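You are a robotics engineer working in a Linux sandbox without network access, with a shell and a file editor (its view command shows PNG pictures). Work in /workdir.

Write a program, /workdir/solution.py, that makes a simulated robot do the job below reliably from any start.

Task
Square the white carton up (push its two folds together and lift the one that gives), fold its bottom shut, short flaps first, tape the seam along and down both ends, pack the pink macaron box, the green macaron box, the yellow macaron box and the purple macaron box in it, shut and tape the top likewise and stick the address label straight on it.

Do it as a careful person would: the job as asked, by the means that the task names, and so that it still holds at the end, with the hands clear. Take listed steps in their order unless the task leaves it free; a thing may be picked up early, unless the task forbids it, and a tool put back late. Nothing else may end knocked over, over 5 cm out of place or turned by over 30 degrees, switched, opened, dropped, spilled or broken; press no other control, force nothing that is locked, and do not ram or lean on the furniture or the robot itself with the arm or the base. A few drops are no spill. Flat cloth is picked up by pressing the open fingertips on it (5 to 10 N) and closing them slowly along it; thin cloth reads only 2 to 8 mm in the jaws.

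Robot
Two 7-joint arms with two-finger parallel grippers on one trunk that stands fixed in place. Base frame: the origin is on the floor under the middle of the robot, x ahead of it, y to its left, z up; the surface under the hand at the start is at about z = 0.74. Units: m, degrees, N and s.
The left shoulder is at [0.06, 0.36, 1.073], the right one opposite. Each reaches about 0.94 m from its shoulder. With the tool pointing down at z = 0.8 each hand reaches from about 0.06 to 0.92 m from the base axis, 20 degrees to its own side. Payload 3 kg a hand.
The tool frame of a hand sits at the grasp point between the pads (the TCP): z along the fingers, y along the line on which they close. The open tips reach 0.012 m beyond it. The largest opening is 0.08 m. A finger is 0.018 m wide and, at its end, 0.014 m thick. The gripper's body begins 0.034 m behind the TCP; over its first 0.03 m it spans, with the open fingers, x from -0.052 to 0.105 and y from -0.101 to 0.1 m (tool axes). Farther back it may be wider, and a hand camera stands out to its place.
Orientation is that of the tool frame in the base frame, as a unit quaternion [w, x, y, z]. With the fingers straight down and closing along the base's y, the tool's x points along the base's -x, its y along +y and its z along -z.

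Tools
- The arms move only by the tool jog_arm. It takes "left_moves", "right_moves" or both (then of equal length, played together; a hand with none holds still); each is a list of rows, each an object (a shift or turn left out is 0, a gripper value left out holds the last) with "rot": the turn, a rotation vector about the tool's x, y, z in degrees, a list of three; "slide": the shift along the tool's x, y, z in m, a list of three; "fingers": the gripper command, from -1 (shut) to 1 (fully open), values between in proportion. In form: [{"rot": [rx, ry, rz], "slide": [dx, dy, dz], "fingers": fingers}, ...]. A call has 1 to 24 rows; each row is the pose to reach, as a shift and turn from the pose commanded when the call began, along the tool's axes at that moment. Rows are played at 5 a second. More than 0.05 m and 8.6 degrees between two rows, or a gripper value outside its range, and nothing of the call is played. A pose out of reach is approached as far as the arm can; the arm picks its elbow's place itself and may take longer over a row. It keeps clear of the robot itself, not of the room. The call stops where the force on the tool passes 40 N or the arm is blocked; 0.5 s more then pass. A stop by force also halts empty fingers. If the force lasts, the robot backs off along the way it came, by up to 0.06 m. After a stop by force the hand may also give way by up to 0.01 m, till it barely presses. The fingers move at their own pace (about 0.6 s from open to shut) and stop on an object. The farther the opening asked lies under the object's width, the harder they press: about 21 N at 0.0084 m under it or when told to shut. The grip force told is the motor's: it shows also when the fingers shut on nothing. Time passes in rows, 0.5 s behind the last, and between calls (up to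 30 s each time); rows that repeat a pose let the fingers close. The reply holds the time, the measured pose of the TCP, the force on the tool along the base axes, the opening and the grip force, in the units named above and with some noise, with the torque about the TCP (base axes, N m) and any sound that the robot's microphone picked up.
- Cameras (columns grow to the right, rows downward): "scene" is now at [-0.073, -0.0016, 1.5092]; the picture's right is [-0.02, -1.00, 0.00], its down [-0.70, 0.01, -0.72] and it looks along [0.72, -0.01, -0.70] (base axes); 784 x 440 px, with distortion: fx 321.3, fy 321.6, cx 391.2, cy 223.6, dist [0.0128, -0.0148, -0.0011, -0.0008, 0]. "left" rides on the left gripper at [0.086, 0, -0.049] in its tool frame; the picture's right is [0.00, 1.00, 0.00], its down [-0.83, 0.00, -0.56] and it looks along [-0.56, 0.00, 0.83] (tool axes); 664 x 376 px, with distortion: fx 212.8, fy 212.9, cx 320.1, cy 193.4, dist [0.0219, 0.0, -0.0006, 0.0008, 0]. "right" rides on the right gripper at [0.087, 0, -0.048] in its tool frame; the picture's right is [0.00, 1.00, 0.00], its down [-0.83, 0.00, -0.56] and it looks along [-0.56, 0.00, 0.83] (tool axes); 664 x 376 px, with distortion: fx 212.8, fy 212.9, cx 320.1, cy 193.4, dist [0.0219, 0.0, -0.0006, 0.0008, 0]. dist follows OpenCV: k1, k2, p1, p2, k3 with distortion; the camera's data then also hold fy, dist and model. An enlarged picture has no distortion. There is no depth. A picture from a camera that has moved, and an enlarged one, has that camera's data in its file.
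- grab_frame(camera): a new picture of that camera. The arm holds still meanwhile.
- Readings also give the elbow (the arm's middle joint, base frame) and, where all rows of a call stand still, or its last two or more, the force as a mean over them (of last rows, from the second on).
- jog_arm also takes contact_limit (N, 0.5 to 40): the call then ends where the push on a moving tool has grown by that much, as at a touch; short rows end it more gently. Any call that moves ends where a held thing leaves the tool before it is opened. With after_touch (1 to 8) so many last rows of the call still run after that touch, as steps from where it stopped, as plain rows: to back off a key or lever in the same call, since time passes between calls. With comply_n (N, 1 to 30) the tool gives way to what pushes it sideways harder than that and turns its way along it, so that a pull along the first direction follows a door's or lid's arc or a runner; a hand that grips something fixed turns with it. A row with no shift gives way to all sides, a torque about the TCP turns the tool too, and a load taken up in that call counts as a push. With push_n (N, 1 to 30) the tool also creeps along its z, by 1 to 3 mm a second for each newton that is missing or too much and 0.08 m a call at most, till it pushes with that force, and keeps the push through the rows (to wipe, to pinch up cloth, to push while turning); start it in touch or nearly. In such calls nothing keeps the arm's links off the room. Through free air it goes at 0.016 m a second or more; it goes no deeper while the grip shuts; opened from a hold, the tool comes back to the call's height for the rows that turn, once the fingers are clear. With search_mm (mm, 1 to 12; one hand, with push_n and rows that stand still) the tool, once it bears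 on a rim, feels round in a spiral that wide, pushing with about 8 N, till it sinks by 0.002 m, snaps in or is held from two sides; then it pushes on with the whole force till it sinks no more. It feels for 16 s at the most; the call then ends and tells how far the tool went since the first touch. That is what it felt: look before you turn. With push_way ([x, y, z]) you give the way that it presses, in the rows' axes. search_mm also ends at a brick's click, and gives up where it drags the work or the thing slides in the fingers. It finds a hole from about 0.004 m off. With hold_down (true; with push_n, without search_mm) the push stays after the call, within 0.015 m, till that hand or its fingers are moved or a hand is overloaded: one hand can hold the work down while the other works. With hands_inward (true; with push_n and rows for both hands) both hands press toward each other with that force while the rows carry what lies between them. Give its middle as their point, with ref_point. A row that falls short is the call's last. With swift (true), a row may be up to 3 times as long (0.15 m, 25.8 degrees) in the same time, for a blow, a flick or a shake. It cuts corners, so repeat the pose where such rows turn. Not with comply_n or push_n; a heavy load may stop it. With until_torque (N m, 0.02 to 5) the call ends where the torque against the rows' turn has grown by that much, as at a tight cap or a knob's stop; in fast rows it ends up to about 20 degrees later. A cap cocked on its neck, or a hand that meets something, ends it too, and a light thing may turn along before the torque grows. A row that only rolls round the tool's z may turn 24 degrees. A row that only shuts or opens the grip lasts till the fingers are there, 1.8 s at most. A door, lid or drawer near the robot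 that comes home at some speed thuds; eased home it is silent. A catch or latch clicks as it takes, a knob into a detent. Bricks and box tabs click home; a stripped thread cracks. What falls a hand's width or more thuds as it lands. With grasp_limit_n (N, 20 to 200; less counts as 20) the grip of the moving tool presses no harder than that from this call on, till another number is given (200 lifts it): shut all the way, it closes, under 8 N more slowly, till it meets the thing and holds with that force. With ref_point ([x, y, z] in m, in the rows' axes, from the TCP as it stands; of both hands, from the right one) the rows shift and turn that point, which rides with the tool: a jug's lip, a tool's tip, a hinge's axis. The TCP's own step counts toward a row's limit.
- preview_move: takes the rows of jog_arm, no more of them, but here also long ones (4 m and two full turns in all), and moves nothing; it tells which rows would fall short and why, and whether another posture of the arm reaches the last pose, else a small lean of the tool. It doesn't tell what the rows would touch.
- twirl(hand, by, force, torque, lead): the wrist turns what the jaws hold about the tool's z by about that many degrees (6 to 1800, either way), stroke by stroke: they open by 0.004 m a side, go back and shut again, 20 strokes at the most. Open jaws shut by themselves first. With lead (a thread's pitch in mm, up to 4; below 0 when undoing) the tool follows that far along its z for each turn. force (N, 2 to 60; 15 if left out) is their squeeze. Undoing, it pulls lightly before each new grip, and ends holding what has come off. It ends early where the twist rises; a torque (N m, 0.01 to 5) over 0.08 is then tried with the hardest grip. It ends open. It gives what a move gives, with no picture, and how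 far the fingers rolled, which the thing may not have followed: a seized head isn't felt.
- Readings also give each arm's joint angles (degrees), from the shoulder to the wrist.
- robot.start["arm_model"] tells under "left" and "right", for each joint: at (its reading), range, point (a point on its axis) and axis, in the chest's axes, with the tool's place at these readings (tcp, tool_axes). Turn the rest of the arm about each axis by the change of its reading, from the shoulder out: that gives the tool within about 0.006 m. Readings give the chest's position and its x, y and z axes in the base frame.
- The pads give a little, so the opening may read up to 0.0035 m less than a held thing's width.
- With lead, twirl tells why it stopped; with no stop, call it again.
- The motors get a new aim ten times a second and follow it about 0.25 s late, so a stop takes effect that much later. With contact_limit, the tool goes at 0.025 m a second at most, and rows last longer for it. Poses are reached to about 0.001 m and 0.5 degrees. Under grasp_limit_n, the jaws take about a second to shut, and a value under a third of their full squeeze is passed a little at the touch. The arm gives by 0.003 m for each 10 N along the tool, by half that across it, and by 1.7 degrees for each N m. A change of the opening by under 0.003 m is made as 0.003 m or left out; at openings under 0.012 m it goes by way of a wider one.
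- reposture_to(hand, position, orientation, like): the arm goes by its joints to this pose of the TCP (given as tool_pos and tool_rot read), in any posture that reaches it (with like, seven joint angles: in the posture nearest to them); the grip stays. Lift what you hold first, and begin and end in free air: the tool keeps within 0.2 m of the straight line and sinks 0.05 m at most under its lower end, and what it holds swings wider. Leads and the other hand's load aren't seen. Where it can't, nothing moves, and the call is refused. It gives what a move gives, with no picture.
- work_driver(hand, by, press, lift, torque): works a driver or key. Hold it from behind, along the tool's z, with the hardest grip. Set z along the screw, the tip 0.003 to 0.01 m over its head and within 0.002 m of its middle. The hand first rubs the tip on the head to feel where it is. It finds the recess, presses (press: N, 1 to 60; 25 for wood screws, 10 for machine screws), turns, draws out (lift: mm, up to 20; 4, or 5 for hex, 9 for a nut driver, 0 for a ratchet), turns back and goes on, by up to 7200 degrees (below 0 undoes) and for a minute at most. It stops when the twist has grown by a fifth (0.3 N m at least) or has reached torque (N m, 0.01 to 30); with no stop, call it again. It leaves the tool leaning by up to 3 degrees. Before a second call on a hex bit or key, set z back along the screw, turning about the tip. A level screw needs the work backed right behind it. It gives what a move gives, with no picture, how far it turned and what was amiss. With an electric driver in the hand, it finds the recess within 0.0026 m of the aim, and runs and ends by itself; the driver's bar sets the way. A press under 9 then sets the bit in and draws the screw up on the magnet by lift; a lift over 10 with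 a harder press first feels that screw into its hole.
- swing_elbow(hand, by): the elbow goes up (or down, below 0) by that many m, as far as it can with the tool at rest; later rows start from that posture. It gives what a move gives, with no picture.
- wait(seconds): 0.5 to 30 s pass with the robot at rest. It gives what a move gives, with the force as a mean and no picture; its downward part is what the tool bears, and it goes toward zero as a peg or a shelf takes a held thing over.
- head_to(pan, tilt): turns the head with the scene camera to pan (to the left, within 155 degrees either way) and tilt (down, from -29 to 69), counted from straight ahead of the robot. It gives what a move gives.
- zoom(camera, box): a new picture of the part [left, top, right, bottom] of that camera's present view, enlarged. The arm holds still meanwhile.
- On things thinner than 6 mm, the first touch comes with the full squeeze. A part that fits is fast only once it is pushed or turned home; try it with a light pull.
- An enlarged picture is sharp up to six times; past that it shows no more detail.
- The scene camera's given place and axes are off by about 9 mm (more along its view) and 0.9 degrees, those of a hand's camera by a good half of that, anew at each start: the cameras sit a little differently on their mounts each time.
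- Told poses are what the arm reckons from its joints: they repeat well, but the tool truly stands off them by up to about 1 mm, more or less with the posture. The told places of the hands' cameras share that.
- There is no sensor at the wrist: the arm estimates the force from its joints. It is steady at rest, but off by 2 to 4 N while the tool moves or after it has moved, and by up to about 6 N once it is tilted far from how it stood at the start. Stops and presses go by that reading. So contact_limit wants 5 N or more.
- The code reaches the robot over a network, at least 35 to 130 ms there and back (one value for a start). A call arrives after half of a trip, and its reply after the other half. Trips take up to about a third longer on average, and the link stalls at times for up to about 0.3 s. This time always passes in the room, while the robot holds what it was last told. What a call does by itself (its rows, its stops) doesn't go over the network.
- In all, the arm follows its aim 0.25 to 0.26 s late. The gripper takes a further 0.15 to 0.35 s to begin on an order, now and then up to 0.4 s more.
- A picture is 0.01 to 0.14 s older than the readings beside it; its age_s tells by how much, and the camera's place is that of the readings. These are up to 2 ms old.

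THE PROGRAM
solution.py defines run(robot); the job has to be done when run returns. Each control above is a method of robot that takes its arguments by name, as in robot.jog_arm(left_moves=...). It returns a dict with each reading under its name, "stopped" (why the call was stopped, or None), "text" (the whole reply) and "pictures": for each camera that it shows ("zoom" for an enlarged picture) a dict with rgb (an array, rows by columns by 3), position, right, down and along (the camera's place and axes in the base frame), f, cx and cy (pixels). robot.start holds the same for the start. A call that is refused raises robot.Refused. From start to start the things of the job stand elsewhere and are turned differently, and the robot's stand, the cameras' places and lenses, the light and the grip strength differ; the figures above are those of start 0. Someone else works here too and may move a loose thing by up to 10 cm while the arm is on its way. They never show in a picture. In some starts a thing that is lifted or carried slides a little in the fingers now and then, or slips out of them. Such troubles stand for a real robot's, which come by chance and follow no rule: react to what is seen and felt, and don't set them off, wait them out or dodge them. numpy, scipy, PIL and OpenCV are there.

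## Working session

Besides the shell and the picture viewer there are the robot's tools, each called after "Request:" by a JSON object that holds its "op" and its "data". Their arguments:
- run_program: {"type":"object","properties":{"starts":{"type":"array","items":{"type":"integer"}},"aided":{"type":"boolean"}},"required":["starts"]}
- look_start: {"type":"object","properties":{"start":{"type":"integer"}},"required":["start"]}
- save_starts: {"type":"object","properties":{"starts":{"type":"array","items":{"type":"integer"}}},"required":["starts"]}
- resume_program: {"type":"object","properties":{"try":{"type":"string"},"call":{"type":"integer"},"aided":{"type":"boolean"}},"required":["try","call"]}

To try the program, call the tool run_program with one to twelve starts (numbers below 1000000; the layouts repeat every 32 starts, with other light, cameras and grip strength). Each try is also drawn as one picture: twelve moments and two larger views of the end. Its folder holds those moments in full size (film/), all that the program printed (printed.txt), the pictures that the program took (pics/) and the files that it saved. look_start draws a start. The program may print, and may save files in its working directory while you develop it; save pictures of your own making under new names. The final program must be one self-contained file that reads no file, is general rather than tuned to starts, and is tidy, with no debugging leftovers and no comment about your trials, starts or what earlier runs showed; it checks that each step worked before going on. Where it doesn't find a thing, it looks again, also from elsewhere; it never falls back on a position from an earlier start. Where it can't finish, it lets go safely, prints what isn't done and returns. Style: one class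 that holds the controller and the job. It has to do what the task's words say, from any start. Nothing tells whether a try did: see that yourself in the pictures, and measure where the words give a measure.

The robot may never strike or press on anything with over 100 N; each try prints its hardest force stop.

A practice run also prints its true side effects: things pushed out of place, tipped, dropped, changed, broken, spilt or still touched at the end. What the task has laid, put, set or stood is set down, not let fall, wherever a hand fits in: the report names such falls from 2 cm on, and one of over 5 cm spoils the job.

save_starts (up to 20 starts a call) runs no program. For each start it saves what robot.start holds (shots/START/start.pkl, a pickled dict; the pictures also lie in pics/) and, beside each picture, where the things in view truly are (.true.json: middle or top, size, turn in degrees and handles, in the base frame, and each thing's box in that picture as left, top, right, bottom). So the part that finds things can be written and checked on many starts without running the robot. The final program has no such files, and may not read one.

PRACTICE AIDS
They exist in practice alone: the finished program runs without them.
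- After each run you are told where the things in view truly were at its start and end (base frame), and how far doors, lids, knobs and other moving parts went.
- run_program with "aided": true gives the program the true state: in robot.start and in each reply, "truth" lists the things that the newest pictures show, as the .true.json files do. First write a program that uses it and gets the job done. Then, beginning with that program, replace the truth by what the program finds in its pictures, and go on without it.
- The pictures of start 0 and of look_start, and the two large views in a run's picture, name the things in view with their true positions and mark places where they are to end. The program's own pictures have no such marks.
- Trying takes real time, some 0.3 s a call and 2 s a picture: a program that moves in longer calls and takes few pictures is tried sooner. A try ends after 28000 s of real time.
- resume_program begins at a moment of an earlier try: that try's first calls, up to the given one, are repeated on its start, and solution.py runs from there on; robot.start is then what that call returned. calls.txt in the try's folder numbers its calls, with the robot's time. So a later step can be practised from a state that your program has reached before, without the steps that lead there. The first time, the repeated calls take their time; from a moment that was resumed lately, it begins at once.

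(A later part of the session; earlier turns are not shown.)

```bash
cd /workdir/runs; cat 025_start12/log.txt | cut -c1-230
```

```text
=== stage 0 after call 0 t=0 wall=0
#1 t3 park:208<square_up:372 L[540 280 1130] F[-1 2 0] o80 R[540 -280 1130] F[2 2 0] o80 | in[590 113 823] y-92
#2 t5 survey:944<square_up:373 head_to L[540 280 1130] F[-1 1 0] o80 R[540 -280 1130] F[2 1 0] o80 | in[590 113 823] y-92
things {'pink': (array([0.496, 0.338, 0.   ]), 34.0), 'green': (array([0.671, 0.499, 0.   ]), 156.0), 'yellow': (array([ 0.539, -0.418,  0.   ]), -178.0), 'purple': (array([ 0.859, -0.394,  0.   ]), -66.0), 'gun': (array([ 0.608, 
#10 t8 calibrate:956<square_up:374 L[503 181 1070] F[0 -2 1] o80 R[503 -118 1070] F[0 0 0] o80 | bw178 in[590 113 823] y-92
#13 t12 calibrate:956<square_up:374 L[691 231 1070] F[-2 -1 0] o80 R[692 -169 1070] F[0 2 0] o80 | bw178 in[590 113 823] y-92
#16 t16 park:208<calibrate:958 L[540 280 1129] F[-1 -1 1] o80 R[541 -280 1129] F[1 0 1] o80 | in[590 113 823] y-92
#17 t19 slide_flat_carton:299<square_up:377 L[641 139 840] F[-2 0 -1] o25 R[633 -77 843] F[1 0 -1] o24 | bw178 in[590 113 823] y-92
#20 t21 slide_flat_carton:305<square_up:377 L[640 139 775] F[-1 -1 0] o25 R[634 -77 778] F[0 0 1] o24 | bw178 in[590 113 823] y-92
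#21 t22 slide_flat_carton:306<square_up:377 L[641 139 762] F[-3 0 5] o25 R[633 -77 765] F[1 1 5] o24 | bw178 in[590 113 823] y-92
#22 t26 slide_flat_carton:307<square_up:377 L[461 148 763] F[2 0 7] o25 R[460 -69 765] F[4 -1 6] o24 | bw178 in[424 119 823] y-90
#23 t28 slide_flat_carton:308<square_up:377 L[460 148 820] F[-1 0 0] o25 R[460 -69 823] F[2 1 0] o24 | bw178 in[423 119 823] y-90
#24 t31 park:208<slide_flat_carton:309 L[540 281 1130] F[-1 -2 0] o80 R[540 -280 1130] F[1 1 0] o80 | in[423 119 823] y-90
things {'pink': (array([0.496, 0.338, 0.   ]), 34.0), 'green': (array([0.671, 0.499, 0.   ]), 156.0), 'yellow': (array([ 0.539, -0.418,  0.   ]), -178.0), 'purple': (array([ 0.859, -0.394,  0.   ]), -66.0), 'gun': (array([ 0.608, 
#30 t35 open_and_stand:342<square_up:378 L[450 254 834] F[-1 -2 1] o25 R[450 -176 835] F[1 0 0] o25 | bw178 in[423 119 823] y-90
#33 t36 open_and_stand:345<square_up:378 L[450 255 774] F[-1 -3 1] o25 R[450 -177 774] F[1 1 0] o25 | bw178 in[423 119 823] y-90
#34 t37 open_and_stand:346<square_up:378 L[450 255 754] F[-2 -2 2] o25 R[450 -177 754] F[1 1 1] o25 | bw178 in[423 119 823] y-90
#35 t39 open_and_stand:348<square_up:378 L[450 243 755] F[-1 25 4] o25 R[450 -165 752] F[0 -25 6] o25 | bw178 in[423 119 824] y-90
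#36 t43 open_and_stand:349<square_up:378 L[450 223 856] F[0 12 3] o25 R[450 -163 752] F[1 -18 2] o25 | bw152 in[423  75 866] y-90 lw28 rw28
#37 t47 open_and_stand:352<square_up:378 L[450 193 963] F[0 1 -1] o25 R[451 -114 963] F[1 -3 -1] o25 | bw89 in[423  38 959] y-91 lw91 rw91
#38 t52 open_and_stand:354<square_up:378 L[513 192 960] F[-2 -1 -4] o25 R[513 -115 960] F[2 2 -5] o25 | bw92 in[521  36 978] y-120 lw88 rw88
#39 t57 open_and_stand:356<square_up:378 L[510 150 960] F[-1 0 -4] o25 R[513 -71 960] F[1 2 -4] o25 | bw54 in[504  -9 975] y-127 lw126 rw126
#40 t58 open_and_stand:356<square_up:378 L[510 150 960] F[-1 0 -4] o25 R[513 -71 960] F[1 2 -4] o25 | bw54 in[504  -9 975] y-127 lw126 rw126
#41 t61 open_and_stand:358<square_up:378 L[512 175 900] F[-2 -1 -2] o25 R[513 -96 900] F[1 2 -4] o25 | bw81 in[524  21 926] y-118 lw99 rw99
#42 t63 open_and_stand:360<square_up:378 L[512 226 900] F[-2 -2 -3] o25 R[512 -148 900] F[2 5 -4] o25 | bw89 in[529  32 926] y-115 lw91 rw91
#43 t66 open_and_stand:361<square_up:378 L[512 244 1144] F[0 -1 -2] o25 R[512 -166 1145] F[2 2 -2] o25 | bw89 in[529  32 926] y-115 lw91 rw91
#44 t68 park:208<square_up:379 L[540 280 1130] F[0 0 0] o80 R[540 -280 1130] F[1 1 1] o80 | bw89 in[529  32 926] y-115 lw91 rw91
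  carton moved by [19. -6.  0.] yaw 9 skew 90.7
   
=== stage 1 after call 47 t=68 wall=136
#48 t71 carry_from_within:439<fold_bottom:483 L[384 101 1067] F[-1 0 1] o70 R[674 -34 1066] F[2 2 0] o70 | bw89 in[529  32 926] y-115 lw91 rw91
#49 t73 reach_inside:420<carry_from_within:441 L[481 55 1064] F[-2 -3 1] o70 R[577 10 1064] F[2 1 0] o70 | bw89 in[529  32 926] y-115 lw91 rw91
#50 t74 reach_inside:421<carry_from_within:441 L[445 73 1004] F[6 -4 0] o70 R[613 -5 1003] F[-7 4 1] o70 | bbf-18 bw91 fbf-18 in[529  34 926] y-115 lw89 rw89
#51 t79 carry:435<carry_from_within:442 L[565 111 1004] F[-4 -6 1] o70 R[535 -71 1004] F[3 5 3] o70 | bbf-17 bw90 fbf-17 in[550  20 926] y170 lw90 rw90
#52 t80 spread:425<fold_bottom:484 L[573 157 960] F[-4 -6 4] o70 R[526 -118 960] F[0 4 5] o70 | bbf-78 bw90 fbf-78 in[550  20 926] y170 lw90 rw90
#53 t82 spread:427<fold_bottom:484 L[569 128 1068] F[-1 0 -1] o70 R[531 -87 1068] F[0 0 0] o70 | bbf-38 bw90 fbf-38 in[550  19 926] y170 lw90 rw90
#54 t86 crease_short_flaps:446<fold_bottom:485 L[397 47 1064] F[-2 -2 1] o70 R[703 -7 1063] F[1 2 0] o70 | bbf-38 bw90 fbf-38 in[550  19 926] y170 lw90 rw90
#55 t87 crease_short_flaps:447<fold_bottom:485 L[397 47 994] F[-1 -1 1] o70 R[703 -7 994] F[0 2 0] o70 | bbf-38 bw90 fbf-38 in[550  19 926] y170 lw90 rw90
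#56 t92 crease_short_flaps:448<fold_bottom:485 L[483 32 922] F[2 0 6] o70 R[618 8 923] F[0 3 5] o70 | bbf-38 bw91 fbf-40 in[551  20 926] y171 lbf117 lw89 rbf117 rw89
#57 t93 crease_short_flaps:450<fold_bottom:485 L[484 32 1044] F[-1 -1 2] o70 R[616 8 1044] F[0 3 -1] o70 | bbf-38 bw91 fbf-38 in[552  20 926] y171 lbf62 lw89 rbf62 rw89
#58 t97 crease_short_flaps:451<fold_bottom:485 L[578 178 1056] F[-2 -1 2] o70 R[522 -138 1057] F[3 1 -1] o70 | bbf-38 bw91 fbf-38 in[552  20 926] y171 lbf62 lw89 rbf62 rw89
#59 t98 shut_long_flaps:463<fold_bottom:486 L[579 184 1027] F[-1 0 0] o70 R[521 -143 1027] F[1 1 2] o70 | bbf-38 bw91 fbf-38 in[552  20 926] y171 lbf62 lw89 rbf62 rw89
#60 t100 shut_long_flaps:464<fold_bottom:486 L[579 184 946] F[-1 0 -2] o70 R[521 -144 946] F[1 0 1] o70 | bbf-38 bw91 fbf-38 in[552  20 926] y171 lbf62 lw89 rbf62 rw89
#61 t103 shut_long_flaps:465<fold_bottom:486 L[566 110 1004] F[0 3 0] o70 R[534 -70 1004] F[0 -3 1] o70 | bbf4 bw91 fbf4 in[551  20 926] y170 lbf62 lw89 rbf62 rw89
#62 t105 carry:435<shut_long_flaps:466 L[566 110 1004] F[0 3 0] o70 R[534 -69 1004] F[0 -3 1] o70 | bbf4 bw91 fbf4 in[551  20 926] y170 lbf62 lw89 rbf62 rw89
#63 t106 shut_long_flaps:467<fold_bottom:486 L[574 161 981] F[-1 -2 0] o70 R[525 -121 981] F[1 1 1] o70 | bbf-11 bw91 fbf-11 in[551  20 926] y170 lbf62 lw89 rbf62 rw89
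#64 t108 shut_long_flaps:471<fold_bottom:486 L[558 70 989] F[0 -1 1] o80 | bbf-11 bw91 fbf-11 in[551  20 926] y170 lbf62 lw89 rbf62 rw89
#65 t110 shut_long_flaps:472<fold_bottom:486 L[558 69 936] F[-1 0 3] o80 | bbf-11 bw92 fbf-11 in[552  19 926] y170 lbf95 lw88 rbf95 rw88
#66 t112 shut_long_flap:457<shut_long_flaps:473 R[534 -73 1018] F[1 -1 0] o70 | bw92 fbf-11 in[552  20 926] y170 lbf95 lw88 rbf95 rw88
#67 t115 shut_long_flap:458<shut_long_flaps:473 R[543 -25 952] F[2 3 9] o70 | bbf86 bw92 fbf-11 in[552  18 926] y170 lbf95 lw88 rbf95 rw88
#68 t116 shut_long_flap:459<shut_long_flaps:473 R[543 -25 949] F[1 1 9] o70 | bbf89 bw92 fbf-11 in[552  18 926] y170 lbf94 lw88 rbf95 rw88
#69 t118 shut_long_flaps:474<fold_bottom:486 L[575 161 982] F[-1 -1 0] o70 r F[-1 2 9] | bbf90 bw92 fbf-11 in[552  17 926] y170 lbf90 lw88 rbf90 rw88
#70 t120 shut_long_flap:457<shut_long_flaps:475 L[566 114 1019] F[0 2 -2] o70 r F[0 1 8] | bbf90 btf3 bw92 in[552  17 926] y170 lbf90 lw88 rbf90 rw88
#71 t123 shut_long_flap:458<shut_long_flaps:475 L[558 64 952] F[-2 -3 8] o70 r F[2 3 8] | bbf90 bw92 fbf84 in[552  18 926] y170 lbf90 lw88 rbf90 rw88
#72 t124 shut_long_flap:459<shut_long_flaps:475 L[558 64 949] F[-1 -3 7] o70 r F[2 3 8] | bbf90 bw92 fbf88 in[552  18 926] y170 lbf90 lw88 rbf90 rw88
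#73 t131 shut_long_flaps:476<fold_bottom:486 wait L[557 64 949] F[0 -3 6] o70 R[543 -24 949] F[2 3 8] o70 | bbf90 bw92 fbf89 in[552  18 926] y170 lbf90 lw88 rbf90 rw88
#74 t132 shut_long_flaps:477<fold_bottom:486 L[559 74 1032] F[-1 0 -2] o70 R[541 -34 1032] F[-1 0 1] o70 | bbf53 bw92 fbf51 in[552  18 926] y170 lbf88 lw88 rbf88 rw88
#75 t135 park:208<shut_long_flaps:479 L[540 281 1130] F[-1 -1 -1] o80 R[540 -280 1130] F[1 1 0] o80 | bbf53 bw92 fbf51 in[552  18 926] y170 lbf88 lw88 rbf88 rw88
  carton moved by [-0. -2.  0.] yaw 0 skew 88.5
   
=== stage 2 after call 78 t=135 wall=267
#79 t138 hold_seam:537<tape_seam:557 L[475 31 1000] F[-2 1 2] o50 | bbf53 bw92 fbf51 in[552  18 926] y170 lbf88 lw88 rw88
#80 t140 hold_seam:539<tape_seam:557 L[476 31 948] F[-2 -1 10] o49 | bbf90 bw92 fbf90 in[552  18 926] y170 lbf90 lw88 rw88
  carton moved by [0. 0. 0.] yaw 0 skew 88.5
   
#82 t144 take_gun:498<tape_seam:559 l F[-2 -2 10] R[567 -262 878] F[1 1 0] o60 | bbf90 bw92 fbf90 in[552  18 926] y170 lbf90 rbf90 rw88
#84 t146 take_gun:503<tape_seam:559 l F[-2 -2 10] R[567 -262 813] F[1 1 1] o60 | bbf90 bw92 fbf90 in[552  18 926] y170 lbf90 lw88
#85 t147 take_gun:504<tape_seam:559 l F[-2 -2 9] R[567 -262 768] F[1 1 0] o60 | bbf90 bw92 fbf90 in[552  18 926] y170 lbf90 lw88
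#86 t149 take_gun:505<tape_seam:559 l F[-2 -2 10] R[567 -262 768] F[0 1 1] o22 | bbf90 bw92 fbf90 in[552  18 926] y170 lbf90 lw88
#87 t150 take_gun:509<tape_seam:559 l F[-1 -2 9] R[567 -262 798] F[1 1 -4] o22 T[-0.4 0.2 0. ] gun[-1 0 0] | bbf90 bw92 fbf90 in[552  18 926] y170 lbf90 lw88
#88 t156 tape_seam:560<<module>:74 l F[-3 0 11] R[754 -54 1161] F[2 0 -6] o22 T[0. -0.1 -0.1] gun[0 0 0] | bbf90 bw92 fbf90 in[552  18 926] y170 lbf90 lw88
#89 t157 tape_seam:560<<module>:74 l F[-2 -2 10] R[761 -21 1156] F[2 -1 -7] o22 T[0.3 -0.1 -0.1] gun[0 1 1] | bbf90 bw92 fbf90 in[552  17 926] y170 lbf90 lw88
#92 t159 tape_seam:563<<module>:74 l F[-3 -1 10] R[760 -18 1043] F[2 0 -7] o22 T[0.1 -0.2 -0.2] gun[-1 0 1] | bbf90 bw92 fbf90 in[552  18 926] y170 lbf90 lw88
#93 t161 roll_tape:551<tape_seam:565 l F[-2 -1 10] R[740 -15 1044] F[6 -2 -6] o22 T[-0.2 -0.4 -0.1] gun[0 1 0] | bbf90 bw92 fbf90 in[552  18 926] y170 lbf90 lw88
#94 t163 roll_tape:551<tape_seam:566 l F[-2 -1 10] R[739 -16 1085] F[4 -1 -7] o22 T[-0.2 -0.7 -0.2] gun[0 1 1] | bbf90 bw92 fbf90 in[552  18 926] y170 lbf90 lw88
#95 t166 roll_tape:551<tape_seam:565 l F[-3 -1 10] R[737 -16 1044] F[8 -2 -6] o22 T[-0.3 -0.8 -0.2] gun[-1 1 1] heard: rip | bbf90 bw92 fbf90 in[552  18 926] y170 lbf90 lw88
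#96 t168 roll_tape:551<tape_seam:566 l F[-3 -1 10] R[737 -16 1085] F[6 0 -8] o22 T[0. -0.9 -0.3] gun[-1 2 1] heard: rip | bbf90 bw92 fbf90 in[552  18 926] y170 lbf90 lw88
#97 t173 roll_tape:551<tape_seam:572 l F[-2 -1 10] R[613 8 1128] F[4 0 3] o22 T[0.2 0.1 0. ] gun[0 1 0] heard: rip, rip, rip | bbf90 bw92 fbf90 in[552  18 926] y170 lbf90 lw88
#98 t178 hold_beside_seam:543<tape_seam:573 L[560 78 963] F[0 -1 0] o70 r F[3 -1 5] T[-0. 0.3 -0.1] gun[0 1 0] | bbf90 bw92 fbf90 in[552  18 926] y170 lbf90 lw88
#99 t179 hold_beside_seam:546<tape_seam:573 L[560 77 948] F[-2 -2 6] o70 T[0.1 0.3 -0. ] gun[-1 0 0] | bbf90 bw92 fbf90 in[552  18 926] y170 lbf90 lw88
#100 t184 roll_tape:551<tape_seam:574 l F[-3 0 7] R[427 40 1130] F[2 0 -1] o22 T[0.3 -0.3 -0.2] gun[-1 0 0] heard: rip, rip, rip, rip | bbf90 bw92 fbf90 in[552  18 926] y170 lbf90 lw88
#101 t186 roll_tape:551<tape_seam:574 l F[-2 -1 6] R[413 42 1129] F[3 2 1] o22 T[0. -0.1 -0. ] gun[-1 1 1] | bbf90 bw92 fbf90 in[552  18 926] y170 lbf90 lw88
#102 t190 roll_tape:551<tape_seam:575 l F[-3 -1 7] R[292 64 1064] F[2 -1 -6] o22 T[0.2 0. -0.3] gun[-1 1 1] | bbf90 bw92 fbf90 in[552  19 926] y170 lbf90 lw88
#103 t192 roll_tape:551<tape_seam:579 l F[1 -3 6] R[298 63 1053] F[-2 0 -5] o22 T[-0. 0.6 -0.2] gun[-1 1 0] heard: rip | bbf90 bw92 fbf90 in[555  19 926] y171 lbf90 lw88
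#104 t194 roll_tape:551<tape_seam:580 l F[0 -1 7] R[299 63 1004] F[0 0 -7] o22 T[0. 0.5 0. ] gun[0 1 0] heard: rip | bbf90 bw92 fbf90 in[556  19 926] y171 lbf90 lw88
#105 t196 roll_tape:551<cut_tape:595 l F[0 -2 7] R[318 59 1020] F[-1 0 -8] o22 T[0.2 0.3 -0.3] gun[-1 1 0] | bbf90 bw92 fbf90 in[556  19 926] y171 lbf90 lw88
#106 t197 roll_tape:551<cut_tape:595 l F[-1 -2 7] R[327 58 1027] F[0 0 -7] o22 T[0.2 0.2 -0.2] gun[-1 1 0] | bbf90 bw92 fbf90 in[556  19 926] y171 lbf90 lw88
#107 t199 roll_tape:551<cut_tape:595 l F[0 -2 6] R[335 57 1032] F[0 0 -8] o22 T[0.1 0.2 -0.1] gun[-1 1 1] heard: snap | bbf90 bw92 fbf90 in[556  19 926] y171 lbf90 lw88
#108 t201 tape_seam:585<<module>:74 l F[-1 -2 7] R[354 54 1156] F[2 -1 -7] o22 T[0.2 -0. -0. ] gun[-1 1 0] | bbf90 bw92 fbf90 in[556  19 926] y171 lbf90 lw88
#109 t203 tape_seam:586<<module>:74 l F[-1 -1 6] R[517 -77 1195] F[0 0 -8] o22 T[0. -0. -0.5] gun[-1 1 1] | bbf90 bw92 fbf90 in[556  19 926] y171 lbf90 lw88
#110 t208 return_gun:528<tape_seam:587 l F[0 -2 6] R[567 -262 788] F[0 1 -3] o22 T[-0.2 0.2 0. ] gun[-1 1 1] | bbf90 bw92 fbf90 in[556  19 926] y172 lbf90 lw88
#111 t209 return_gun:529<tape_seam:587 l F[-1 -2 6] R[567 -262 768] F[0 1 -2] o22 T[-0.2 -0.3 0. ] gun[-1 1 0] | bbf90 bw92 fbf90 in[556  19 926] y172 lbf90 lw88
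#112 t211 return_gun:530<tape_seam:587 l F[-1 -2 6] R[567 -262 767] F[0 1 0] o60 T[-0.1 -0.2 -0.1] gun[-1 1 -1] | bbf90 bw92 fbf90 in[556  19 926] y172 lbf90 lw88
#113 t212 return_gun:532<tape_seam:587 R[566 -262 867] F[1 1 0] o60 | bbf90 bw92 fbf90 in[556  19 926] y172 lbf90 lw88
#114 t213 tape_seam:588<<module>:74 L[570 136 1004] F[0 0 -3] o70 | bbf90 bw92 fbf90 in[555  20 926] y172 lbf90 lw88
#115 t217 park:208<tape_seam:589 L[540 280 1130] F[-2 -3 -1] o80 R[540 -280 1131] F[0 1 -2] o80 | bbf90 bw92 fbf90 in[555  20 926] y172 lbf90 lw88
  carton moved by [3. 2. 0.] yaw 2 skew 88.4
   
=== stage 3 after call 118 t=217 wall=510
#119 t221 turn_upright:614<<module>:74 L[568 133 852] F[-1 -2 -2] o80 R[537 -92 852] F[0 0 -2] o80 | bbf90 bw92 fbf90 in[555  20 926] y172 lbf90 lw88 rbf90 rw88
#120 t222 turn_upright:615<<module>:74 L[567 118 852] F[-1 7 -2] o80 R[540 -77 852] F[-1 -10 -1] o80 | bbf90 bw92 fbf90 in[556  20 926] y172 lbf90 lw88 rbf90 rw88
#121 t227 turn_upright:616<<module>:74 L[567 117 950] F[1 9 0] o80 R[540 -75 950] F[-1 -9 -4] o80 | bbf90 bw92 fbf90 in[603  14 887] y-8 lbf90 lw88 rbf90 rw88
#122 t230 turn_upright:616<<module>:74 L[567 118 847] F[1 8 -2] o80 R[540 -77 848] F[-1 -9 -2] o80 | bbf90 bw92 fbf90 in[547  21 760] y-8 lbf90 lw88 rbf90 rw88
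#123 t232 turn_upright:618<<module>:74 L[568 118 833] F[0 8 3] o80 R[540 -77 833] F[0 -11 2] o80 | bbf90 bw92 fbf90 in[551  20 748] y-8 lbf90 lw88 rbf90 rw88
#124 t236 turn_upright:620<<module>:74 L[580 214 1039] F[-2 -3 -2] o80 R[526 -174 1040] F[2 0 -4] o80 | bw92 in[550  20 748] y-8 lw88 rw88
#125 t240 park:208<turn_upright:621 L[540 280 1130] F[0 0 0] o80 R[526 -173 1040] F[2 0 -2] o80 | bbf90 bw92 in[550  20 748] y-8 lw88 rw88
#126 t242 park:214<turn_upright:621 reposture_to R[540 -280 1130] F[1 2 0] o80 | bw92 fbf90 in[550  20 748] y-8 lw88
  carton moved by [-1. -1.  0.] yaw 0 skew 88.4
   
Traceback (most recent call last):
  File "solution.py", line 918, in go
    try: f()
         ~^^
  File "solution.py", line 622, in turn_upright
    self.require(self.find_carton(0, 0), 'the carton does not stand on its bottom')
    ~~~~~~~~~~~~^^^^^^^^^^^^^^^^^^^^^^^^^^^^^^^^^^^^^^^^^^^^^^^^^^^^^^^^^^^^^^^^^^^
  File "solution.py", line 136, in require
    raise RuntimeError(trouble)
RuntimeError: the carton does not stand on its bottom

#130 t244 park:208<let_go:822 L[540 280 1130] F[0 -1 0] o80 R[540 -280 1130] F[1 2 0] o80 | bw92 fbf90 in[550  20 748] y-8 lw88
```

```bash
cd /workdir/runs; sed -n '/stage 1/,$p' 025_start0/log.txt | cut -c1-200 | head -40; echo; sed -n '/stage 2/,$p' 025_start13/log.txt | cut -c1-260 | head -50; grep -E '^#5[0-9]' 025_start13/log.txt | cut -c1-200
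```

```text
=== stage 1 after call 48 t=67 wall=135
#49 t70 carry_from_within:439<fold_bottom:483 L[449 100 1066] F[-1 3 1] o70 R[740 -36 1066] F[1 -1 0] o70 | bw91 in[595  34 926] y-115 lw89 rw89
#50 t72 reach_inside:420<carry_from_within:441 L[546 55 1064] F[-1 2 1] o70 R[642 10 1065] F[2 -1 0] o70 | bw91 in[595  34 926] y-115 lw89 rw89
#51 t74 reach_inside:421<carry_from_within:441 L[510 73 1004] F[6 -3 1] o70 R[678 -6 1003] F[-6 4 1] o70 | bbf-17 bw92 fbf-18 in[595  35 926] y-115 lw88 rw88
#52 t78 carry:435<carry_from_within:442 L[622 108 1004] F[-2 -4 2] o70 R[570 -69 1004] F[2 6 0] o70 | bbf-16 bw91 fbf-19 in[597  18 926] y164 lw89 rw89
#53 t79 spread:425<fold_bottom:484 L[635 154 961] F[-1 0 5] o70 R[556 -114 961] F[1 5 4] o70 | bbf-78 bw91 fbf-78 in[597  19 926] y163 lw89 rw89
#54 t82 spread:427<fold_bottom:484 L[626 125 1069] F[0 1 1] o70 R[566 -85 1068] F[0 -1 0] o70 | bbf-38 bw91 fbf-38 in[597  19 926] y163 lw89 rw89
#55 t85 crease_short_flaps:446<fold_bottom:485 L[447 64 1063] F[0 2 1] o70 R[745 -24 1064] F[1 1 1] o70 | bbf-38 bw91 fbf-38 in[597  19 926] y163 lw89 rw89
#56 t86 crease_short_flaps:447<fold_bottom:485 L[447 64 993] F[0 2 2] o70 R[745 -24 994] F[0 0 -1] o70 | bbf-38 bw91 fbf-38 in[597  19 926] y163 lw89 rw89
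#57 t91 crease_short_flaps:448<fold_bottom:485 L[530 39 922] F[4 1 7] o70 R[662 2 923] F[1 1 5] o70 | bbf-40 bw91 fbf-39 in[598  20 926] y164 lbf116 lw89 rbf117 rw89
#58 t92 crease_short_flaps:450<fold_bottom:485 L[531 39 1045] F[0 2 0] o70 R[660 1 1044] F[0 0 -1] o70 | bbf-38 bw91 fbf-38 in[598  19 926] y164 lbf62 lw89 rbf62 rw89
#59 t96 crease_short_flaps:451<fold_bottom:485 L[642 174 1057] F[0 2 2] o70 R[550 -134 1056] F[1 1 -1] o70 | bbf-38 bw91 fbf-38 in[598  19 926] y164 lbf62 lw89 rbf62 rw89
#60 t97 shut_long_flaps:463<fold_bottom:486 L[643 179 1027] F[-1 2 2] o70 R[549 -140 1026] F[1 0 1] o70 | bbf-38 bw91 fbf-38 in[598  19 926] y164 lbf62 lw89 rbf62 rw89
#61 t98 shut_long_flaps:464<fold_bottom:486 L[642 179 947] F[-2 2 2] o70 R[549 -140 946] F[1 0 0] o70 | bbf-38 bw91 fbf-38 in[598  19 926] y164 lbf62 lw89 rbf62 rw89
#62 t102 shut_long_flaps:465<fold_bottom:486 L[622 107 1004] F[2 6 2] o70 R[571 -67 1004] F[0 -4 0] o70 | bbf3 bw91 fbf3 in[603  19 927] y164 lbf62 lw89 rbf62 rw89
#63 t103 carry:435<shut_long_flaps:466 L[622 107 1004] F[1 6 2] o70 R[571 -67 1004] F[-1 -4 0] o70 | bbf3 bw91 fbf3 in[603  19 927] y164 lbf62 lw89 rbf62 rw89
#64 t104 shut_long_flaps:467<fold_bottom:486 L[637 157 982] F[-1 2 2] o70 R[556 -117 981] F[0 0 0] o70 | bbf-11 bw95 fbf-11 in[614  16 926] y164 lbf62 lw85 rbf62 rw85
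#65 t106 shut_long_flaps:471<fold_bottom:486 L[609 67 989] F[0 0 3] o80 | bbf-11 bw95 fbf-11 in[614  16 926] y164 lbf62 lw85 rbf62 rw85
#66 t108 shut_long_flaps:472<fold_bottom:486 L[610 67 938] F[-2 3 6] o79 | bbf-18 bw92 fbf-11 in[616  12 926] y163 lbf73 lw88 rbf96 rw88
#67 t110 shut_long_flap:457<shut_long_flaps:473 l F[-1 3 6] R[569 -72 1018] F[0 -2 0] o70 | bw92 fbf-11 in[616  12 926] y163 lbf73 lw88 rbf96 rw88
#68 t113 shut_long_flap:458<shut_long_flaps:473 l F[2 8 8] R[584 -28 952] F[-1 -8 7] o70 | bbf16 btf-3 bw92 ftf16 in[631  55 924] y164 lbf73 lw88 rbf93 rw88
#69 t114 shut_long_flap:459<shut_long_flaps:473 l F[3 7 7] R[584 -28 949] F[-1 -8 6] o70 | bbf15 btf-3 bw92 ftf17 in[632  56 924] y164 lbf73 lw88 rbf93 rw88
#70 t116 shut_long_flaps:474<fold_bottom:486 L[636 157 983] F[-1 0 1] o70 | bw92 fbf-11 ftf3 in[638  80 926] y164 lbf62 lw88 rbf62 rw88
#71 t118 shut_long_flap:457<shut_long_flaps:475 L[623 111 1018] F[-1 1 1] o70 | bw92 fbf-11 in[638  80 926] y164 lbf62 lw88 rbf62 rw88
#72 t121 shut_long_flap:458<shut_long_flaps:475 L[611 66 954] F[-1 6 11] o70 | bw89 fbf8 in[631  62 926] y163 lbf62 lw91 rbf83 rw91
#73 t122 shut_long_flap:459<shut_long_flaps:475 L[611 66 953] F[-1 6 15] o70 | bw89 fbf8 in[631  62 926] y163 lbf62 lw91 rbf83 rw91
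#74 t128 shut_long_flaps:476<fold_bottom:486 wait L[611 66 952] F[-1 6 14] o70 R[583 -26 946] F[0 -1 0] o70 | bw89 fbf8 in[631  62 926] y163 lbf62 lw91 rbf83 rw91
#75 t130 shut_long_flaps:477<fold_bottom:486 L[611 72 1032] F[-1 1 2] o70 R[581 -33 1032] F[1 1 0] o70 | bw92 fbf-5 in[641  71 926] y164 lbf62 lw88 rbf67 rw88
#76 t132 park:208<shut_long_flaps:479 L[539 280 1130] F[0 2 2] o80 R[540 -280 1130] F[1 1 0] o80 | bw92 fbf-5 in[641  71 926] y164 lbf62 rbf67 rw88
  carton moved by [42. 52.  0.] yaw 0 skew 87.6
   
=== stage 2 after call 79 t=132 wall=258
#80 t135 hold_seam:537<tape_seam:557 L[565 92 1001] F[0 0 0] o50 | bw92 fbf-5 in[641  71 926] y164 lbf62 lw88 rbf67 rw88
#81 t137 hold_seam:539<tape_seam:557 L[566 90 985] F[0 1 2] o50 STOP stopped in row 5 (left hand): the force on the tool passed its limit at 44 N (the readings are from after the  | bw93 fbf-5 in[642 
tion.py", line 539, in hold_seam
    self.move_one(LEFT, (self.on_carton(-0.075, 0, top + 0.011), axes), speed=0.05)
    ~~~~~~~~~~~~~^^^^^^^^^^^^^^^^^^^^^^^^^^^^^^^^^^^^^^^^^^^^^^^^^^^^^^^^^^^^^^^^^^
  File "solution.py", line 183, in move_one
    return self.move(**{hand: way}, **options)
           ~~~~~~~~~^^^^^^^^^^^^^^^^^^^^^^^^^^

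=== stage 2 after call 78 t=136 wall=285
#79 t139 hold_seam:537<tape_seam:557 L[518 44 1001] F[0 0 -1] o50 | bbf53 bw92 fbf51 in[593  23 926] y164 lbf89 lw88 rbf89 rw88
#80 t141 hold_seam:539<tape_seam:557 L[518 44 948] F[-1 0 10] o49 | bbf90 bw92 fbf90 in[593  23 926] y164 lbf90 rbf90 rw88
  carton moved by [-0.  0.  0.] yaw 0 skew 87.8
   
#82 t146 take_gun:498<tape_seam:559 l F[0 0 10] R[674 -270 878] F[2 0 -1] o60 | bbf90 bw92 fbf90 in[593  23 926] y164 lbf90 rbf90 rw88
#84 t147 take_gun:503<tape_seam:559 l F[0 0 10] R[675 -269 813] F[1 2 1] o60 | bbf90 bw92 fbf90 in[593  23 926] y164 lbf90 rbf90 rw88
#85 t148 take_gun:504<tape_seam:559 l F[-1 0 10] R[675 -270 768] F[2 -1 -1] o60 | bbf90 bw92 fbf90 in[593  23 926] y164 lbf90 rbf90 rw88
#86 t150 take_gun:505<tape_seam:559 l F[0 -1 10] R[674 -270 768] F[2 -1 -2] o22 | bbf90 bw92 fbf90 in[593  23 926] y164 lbf90 rbf90 rw88
#87 t151 take_gun:509<tape_seam:559 R[674 -268 798] F[1 1 0] o16 T[-0.1 0. 0. ] gun[2 1 30] STOP stopped in row 2 (right hand): the force on the tool passed its limit at 40 N (the readings are from after the | bbf88 bw92 fbf88 in[593  22 926] y164 lbf90 rbf90 
.take_gun()
    ~~~~~~~~~~~~~^^
  File "solution.py", line 509, in take_gun
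    self.move_one(RIGHT, (grip + Z * 0.03, axes), speed=0.08)
    ~~~~~~~~~~~~~^^^^^^^^^^^^^^^^^^^^^^^^^^^^^^^^^^^^^^^^^^^^
  File "solution.py", line 183, in move_one
    return self.move(**{hand: way}, **options)
           ~~~~~~~~~^^^^^^^^^^^^^^^^^^^^^^^^^^
  File "solution.py", line 178, in move
    self.require(may_stop, trouble)
    ~~~~~~~~~~~~^^^^^^^^^^^^^^^^^^^
  File "solution.py", line 136, in require
    raise RuntimeError(trouble)
RuntimeError: stopped in row 2 (right hand): the force on the tool passed its limit at 40 N (the readings are from after the stop); the commanded pose is now the measured one

#88 t154 let_go:820<<module>:74 l F[-1 1 7] R[674 -268 898] F[2 1 0] o16 T[-0. 0.1 0.1] gun[2 1 130] | bbf87 bw92 fbf88 in[593  22 926] y164 lbf90 rbf90 rw88
#89 t156 return_gun:528<let_go:821 l F[0 0 7] R[679 -269 798] F[3 0 19] o16 T[0. 0.2 0. ] gun[3 3 31] | bbf87 bw92 fbf87 in[593  22 926] y164 lbf90 rbf90 rw88
#90 t157 return_gun:529<let_go:821 l F[2 0 6] R[680 -269 798] F[-2 0 5] o16 T[-0. 0.2 0.1] gun[4 3 31] STOP stopped in row 3 (right hand): the force on the tool passed its limit at 55 N (the readings are from after the | bbf85 bw92 fbf86 in[594  21 926] y164 l
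#91 t159 return_gun:530<let_go:821 R[680 -270 798] F[1 2 0] o60 T[-0.1 0.1 0.1] gun[4 4 31] | bbf85 bw92 fbf86 in[594  21 926] y164 lbf90 lw88 rbf90 rw88
#92 t160 return_gun:532<let_go:821 R[679 -269 897] F[2 2 -1] o60 | bbf86 bw92 fbf86 in[594  21 926] y164 lbf90 lw88 rbf90 rw88
#93 t164 park:208<let_go:822 L[539 281 1128] F[0 -1 0] o80 R[539 -281 1128] F[2 2 0] o80 | bbf53 bw92 fbf53 in[594  22 926] y164 lbf89 lw88 rbf89 rw88
#50 t76 reach_inside:421<carry_from_within:441 L[510 64 1004] F[7 -5 -2] o70 R[678 -14 1002] F[-7 3 0] o70 | bbf-17 bw91 fbf-18 in[594  26 926] y-115 lw89 rw89
#51 t80 carry:435<carry_from_within:442 L[626 107 1004] F[-2 -4 0] o71 R[573 -69 1004] F[5 6 2] o70 | bbf-16 bw91 fbf-17 in[601  18 926] y163 lw89 rw89
#52 t81 spread:425<fold_bottom:484 L[640 153 960] F[0 -2 2] o70 R[560 -114 960] F[1 4 5] o70 | bbf-79 bw92 fbf-79 in[602  18 926] y163 lw88 rw88
#53 t84 spread:427<fold_bottom:484 L[632 125 1068] F[0 0 -1] o70 R[568 -85 1068] F[1 0 0] o70 | bbf-38 bw92 fbf-38 in[602  19 926] y163 lw88 rw88
#54 t88 crease_short_flaps:446<fold_bottom:485 L[452 66 1063] F[0 1 -2] o70 R[748 -26 1064] F[1 1 0] o70 | bbf-38 bw92 fbf-38 in[602  19 926] y163 lw88 rw88
#55 t89 crease_short_flaps:447<fold_bottom:485 L[452 65 994] F[0 0 -1] o70 R[747 -26 994] F[0 1 0] o70 | bbf-38 bw92 fbf-38 in[602  19 926] y163 lw88 rw88
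#56 t93 crease_short_flaps:448<fold_bottom:485 L[535 40 922] F[3 -1 5] o70 R[666 0 922] F[-3 -1 3] o70 | bbf-38 bw91 fbf-42 in[598  20 926] y164 lbf119 lw89 rbf116 rw89
#57 t95 crease_short_flaps:450<fold_bottom:485 L[536 39 1044] F[0 -1 0] o70 R[664 0 1044] F[0 0 -2] o70 | bbf-38 bw92 fbf-38 in[600  19 926] y164 lbf63 lw88 rbf62 rw88
#58 t99 crease_short_flaps:451<fold_bottom:485 L[647 173 1056] F[-1 1 0] o70 R[553 -134 1056] F[1 0 -2] o70 | bbf-38 bw92 fbf-38 in[600  19 926] y164 lbf63 lw88 rbf62 rw88
#59 t100 shut_long_flaps:463<fold_bottom:486 L[649 179 1026] F[-1 0 -2] o70 R[552 -140 1026] F[0 1 1] o70 | bbf-38 bw92 fbf-38 in[600  19 926] y164 lbf63 lw88 rbf62 rw88
```

```bash
cd /workdir/runs; ls 025_start13 025_start13/film | head -50; sed -n 84,92p 025_start13/calls.txt | cut -c1-400; cat 025_start13/printed.txt | cut -c1-600
```

```text
025_start13:
calls.txt
film
film.png
log.txt
pics
printed.txt
solution.py
state_0.pkl
state_1.pkl
state_2.pkl
views

025_start13/film:
00_0s.png
01_11s.png
02_25s.png
03_41s.png
04_56s.png
05_69s.png
06_80s.png
07_93s.png
08_105s.png
09_132s.png
10_147s.png
11_164s.png
84 146.8 s jog_arm
85 148.2 s jog_arm
86 149.8 s jog_arm
87 151.2 s jog_arm
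88 153.8 s jog_arm
89 156.2 s jog_arm
90 157.3 s jog_arm
91 159.3 s jog_arm
92 160.5 s jog_arm
Stopped because stopped in row 2 (right hand): the force on the tool passed its limit at 40 N (the readings are from after the stop); the commanded pose is now the measured one. Not done: tape the bottom; turn the carton upright; pack the boxes; fold the top shut; tape the top; stick the label on
```

View /workdir/runs/025_start13/film.png

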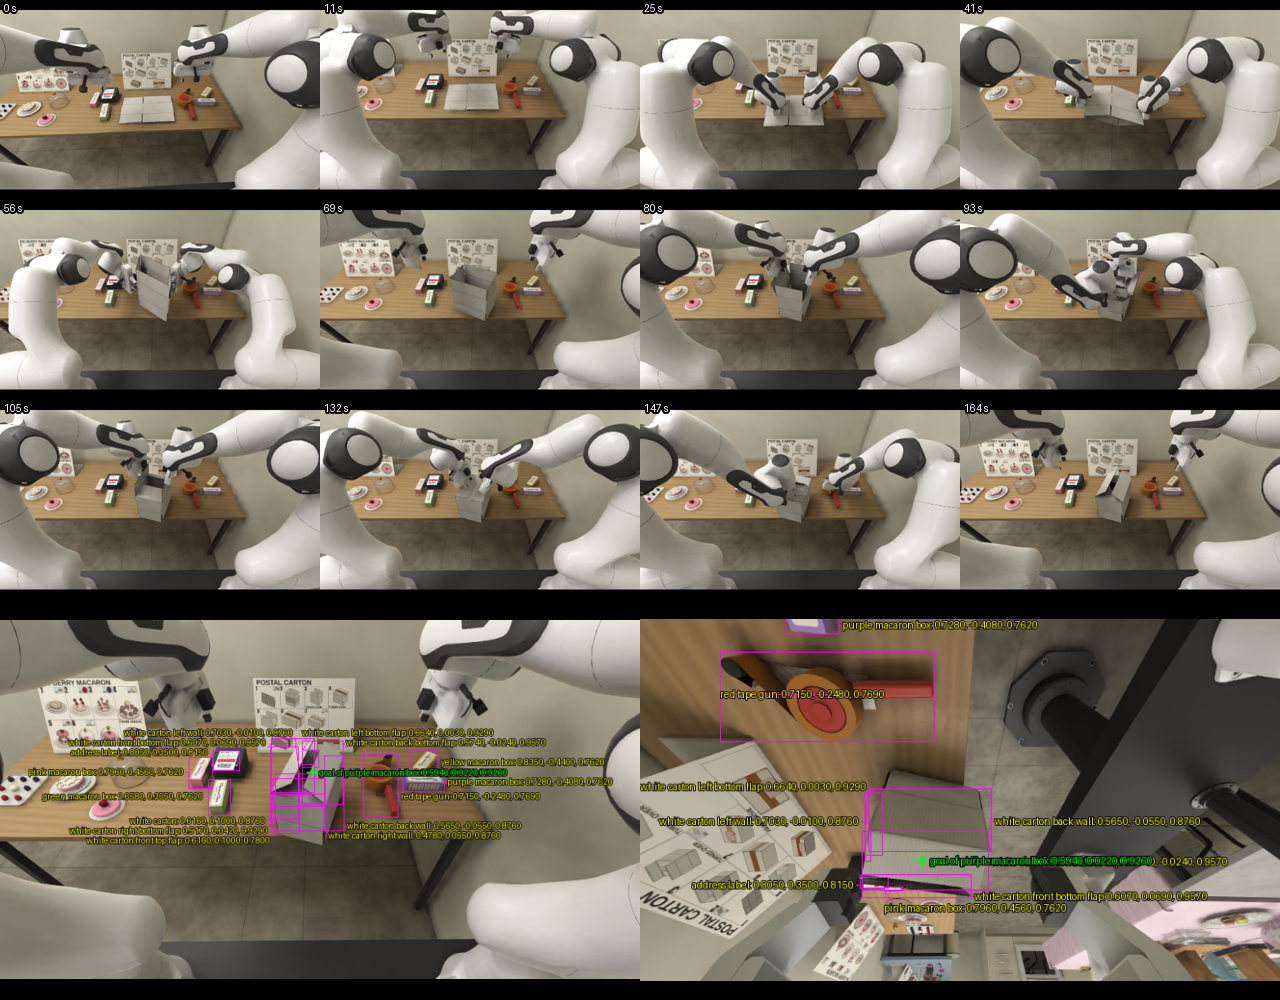

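View /workdir/runs/025_start0/film.png

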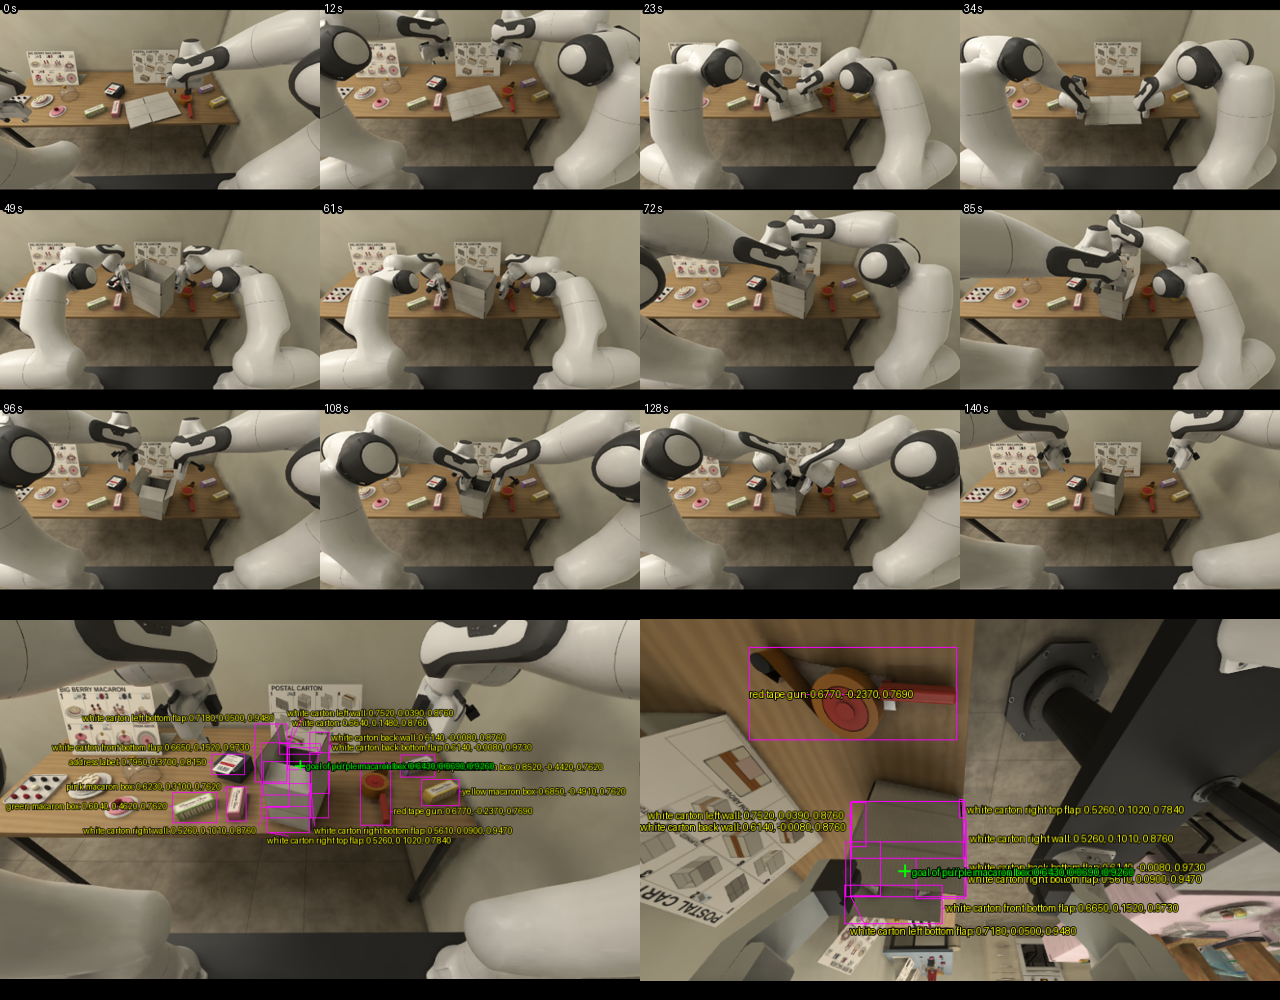

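```bash
cd /workdir/runs; for s in 2 7 10 13; do echo $s; grep -E 'shut_long_flaps:46[5-7]|carry:435<shut|shut_long_flaps:472|carton moved|MOVED' 025_start$s/log.txt | cut -c1-190; done
```

```text
2
  carton moved by [19. -7.  0.] yaw 9 skew 89.7
#61 t94 shut_long_flaps:465<fold_bottom:486 L[560 109 1004] F[0 1 -2] o70 R[528 -70 1004] F[0 -4 0] o70 | bbf3 bw91 fbf3 in[543  20 926] y170 lbf61 lw89 rbf62 rw89
#62 t96 carry:435<shut_long_flaps:466 L[560 109 1004] F[0 0 -2] o70 R[528 -70 1004] F[0 -2 -1] o70 | bbf3 bw91 fbf3 in[543  20 926] y170 lbf61 lw89 rbf62 rw89
#63 t97 shut_long_flaps:467<fold_bottom:486 L[569 161 981] F[-1 -1 -2] o70 R[518 -121 982] F[0 1 0] o70 | bbf-11 bw91 fbf-11 in[544  20 926] y170 lbf61 lw89 rbf62 rw89
#65 t101 shut_long_flaps:472<fold_bottom:486 L[553 69 937] F[0 -1 3] o80 | bbf-11 bw92 fbf-11 in[545  19 926] y170 lbf95 lw88 rbf95 rw88
  carton moved by [-2. -1.  0.] yaw 0 skew 87.7
  carton moved by [-0.  0.  0.] yaw 0 skew 87.6
  carton moved by [2. 3. 0.] yaw 2 skew 87.6
  carton moved by [2. 0. 0.] yaw 0 skew 87.6
7
  carton moved by [19. -7.  0.] yaw 9 skew 90.5
#61 t101 shut_long_flaps:465<fold_bottom:486 L[565 109 1004] F[0 6 -1] o70 R[534 -70 1004] F[-2 -4 1] o70 | bbf4 bw91 fbf4 in[553  19 928] y170 lbf62 lw89 rbf62 rw89
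#62 t103 carry:435<shut_long_flaps:466 L[565 109 1004] F[0 6 0] o70 R[534 -69 1004] F[-2 -3 1] o70 | bbf4 bw91 fbf4 in[553  19 928] y170 lbf62 lw89 rbf62 rw89
#63 t104 shut_long_flaps:467<fold_bottom:486 L[575 161 981] F[-2 1 0] o70 R[525 -122 982] F[0 0 0] o70 | bbf-10 bw92 fbf-10 in[554  19 926] y170 lbf62 lw88 rbf62 rw88
#65 t108 shut_long_flaps:472<fold_bottom:486 L[559 68 937] F[-1 2 3] o80 | bbf-10 bw92 fbf-10 in[557  18 926] y170 lbf94 lw88 rbf95 rw88
  carton moved by [ 3. -2.  0.] yaw 0 skew 87.6
  carton moved by [0. 0. 0.] yaw 0 skew 87.6
  carton moved by [2. 1. 0.] yaw 1 skew 87.6
  carton moved by [1. 1. 0.] yaw 0 skew 87.6
10
  carton moved by [19. -6.  0.] yaw 9 skew 90.5
#71 t121 shut_long_flaps:465<fold_bottom:486 L[568 110 1004] F[1 4 0] o70 R[537 -68 1004] F[-2 -4 0] o70 | bbf4 bw91 fbf4 in[554  21 926] y170 lbf64 lw89 rbf60 rw89
#72 t124 carry:435<shut_long_flaps:466 L[569 110 1004] F[1 5 0] o70 R[537 -68 1003] F[-2 -4 -1] o70 | bbf4 bw91 fbf4 in[554  21 926] y170 lbf64 lw89 rbf60 rw89
#73 t125 shut_long_flaps:467<fold_bottom:486 L[578 162 982] F[1 1 1] o70 R[527 -120 981] F[2 0 0] o70 | bbf-10 bw91 fbf-10 in[554  21 926] y170 lbf64 lw89 rbf60 rw89
#75 t128 shut_long_flaps:472<fold_bottom:486 L[562 70 937] F[0 2 5] o80 | bbf-10 bw92 fbf-10 in[553  24 926] y171 lbf94 lw88 rbf94 rw88
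  carton moved by [-2.  3.  0.] yaw 1 skew 87.8
  carton moved by [-0.  0.  0.] yaw 0 skew 87.7
  carton moved by [3. 4. 0.] yaw 2 skew 87.6
  carton moved by [2. 1. 0.] yaw 0 skew 87.6
13
  carton moved by [19. -7.  0.] yaw 9 skew 90.0
#61 t105 shut_long_flaps:465<fold_bottom:486 L[627 107 1005] F[1 2 -2] o70 R[574 -67 1004] F[0 -1 0] o70 | bbf4 bw91 fbf4 in[594  22 926] y163 lbf63 lw89 rbf61 rw89
#62 t106 carry:435<shut_long_flaps:466 L[627 107 1005] F[1 2 -2] o70 R[574 -67 1004] F[0 -1 0] o70 | bbf4 bw91 fbf4 in[594  22 926] y163 lbf63 lw89 rbf61 rw89
#63 t108 shut_long_flaps:467<fold_bottom:486 L[642 157 982] F[0 -1 -1] o70 R[559 -117 981] F[2 0 2] o70 | bbf-11 bw91 fbf-10 in[595  22 926] y163 lbf63 lw89 rbf61 rw89
#65 t112 shut_long_flaps:472<fold_bottom:486 L[615 68 938] F[1 0 4] o80 | bbf-11 bw92 fbf-10 in[593  24 926] y164 lbf95 lw88 rbf94 rw88
  carton moved by [-10.   4.   0.] yaw 1 skew 88.0
  carton moved by [-0.  0.  0.] yaw 0 skew 87.8
```

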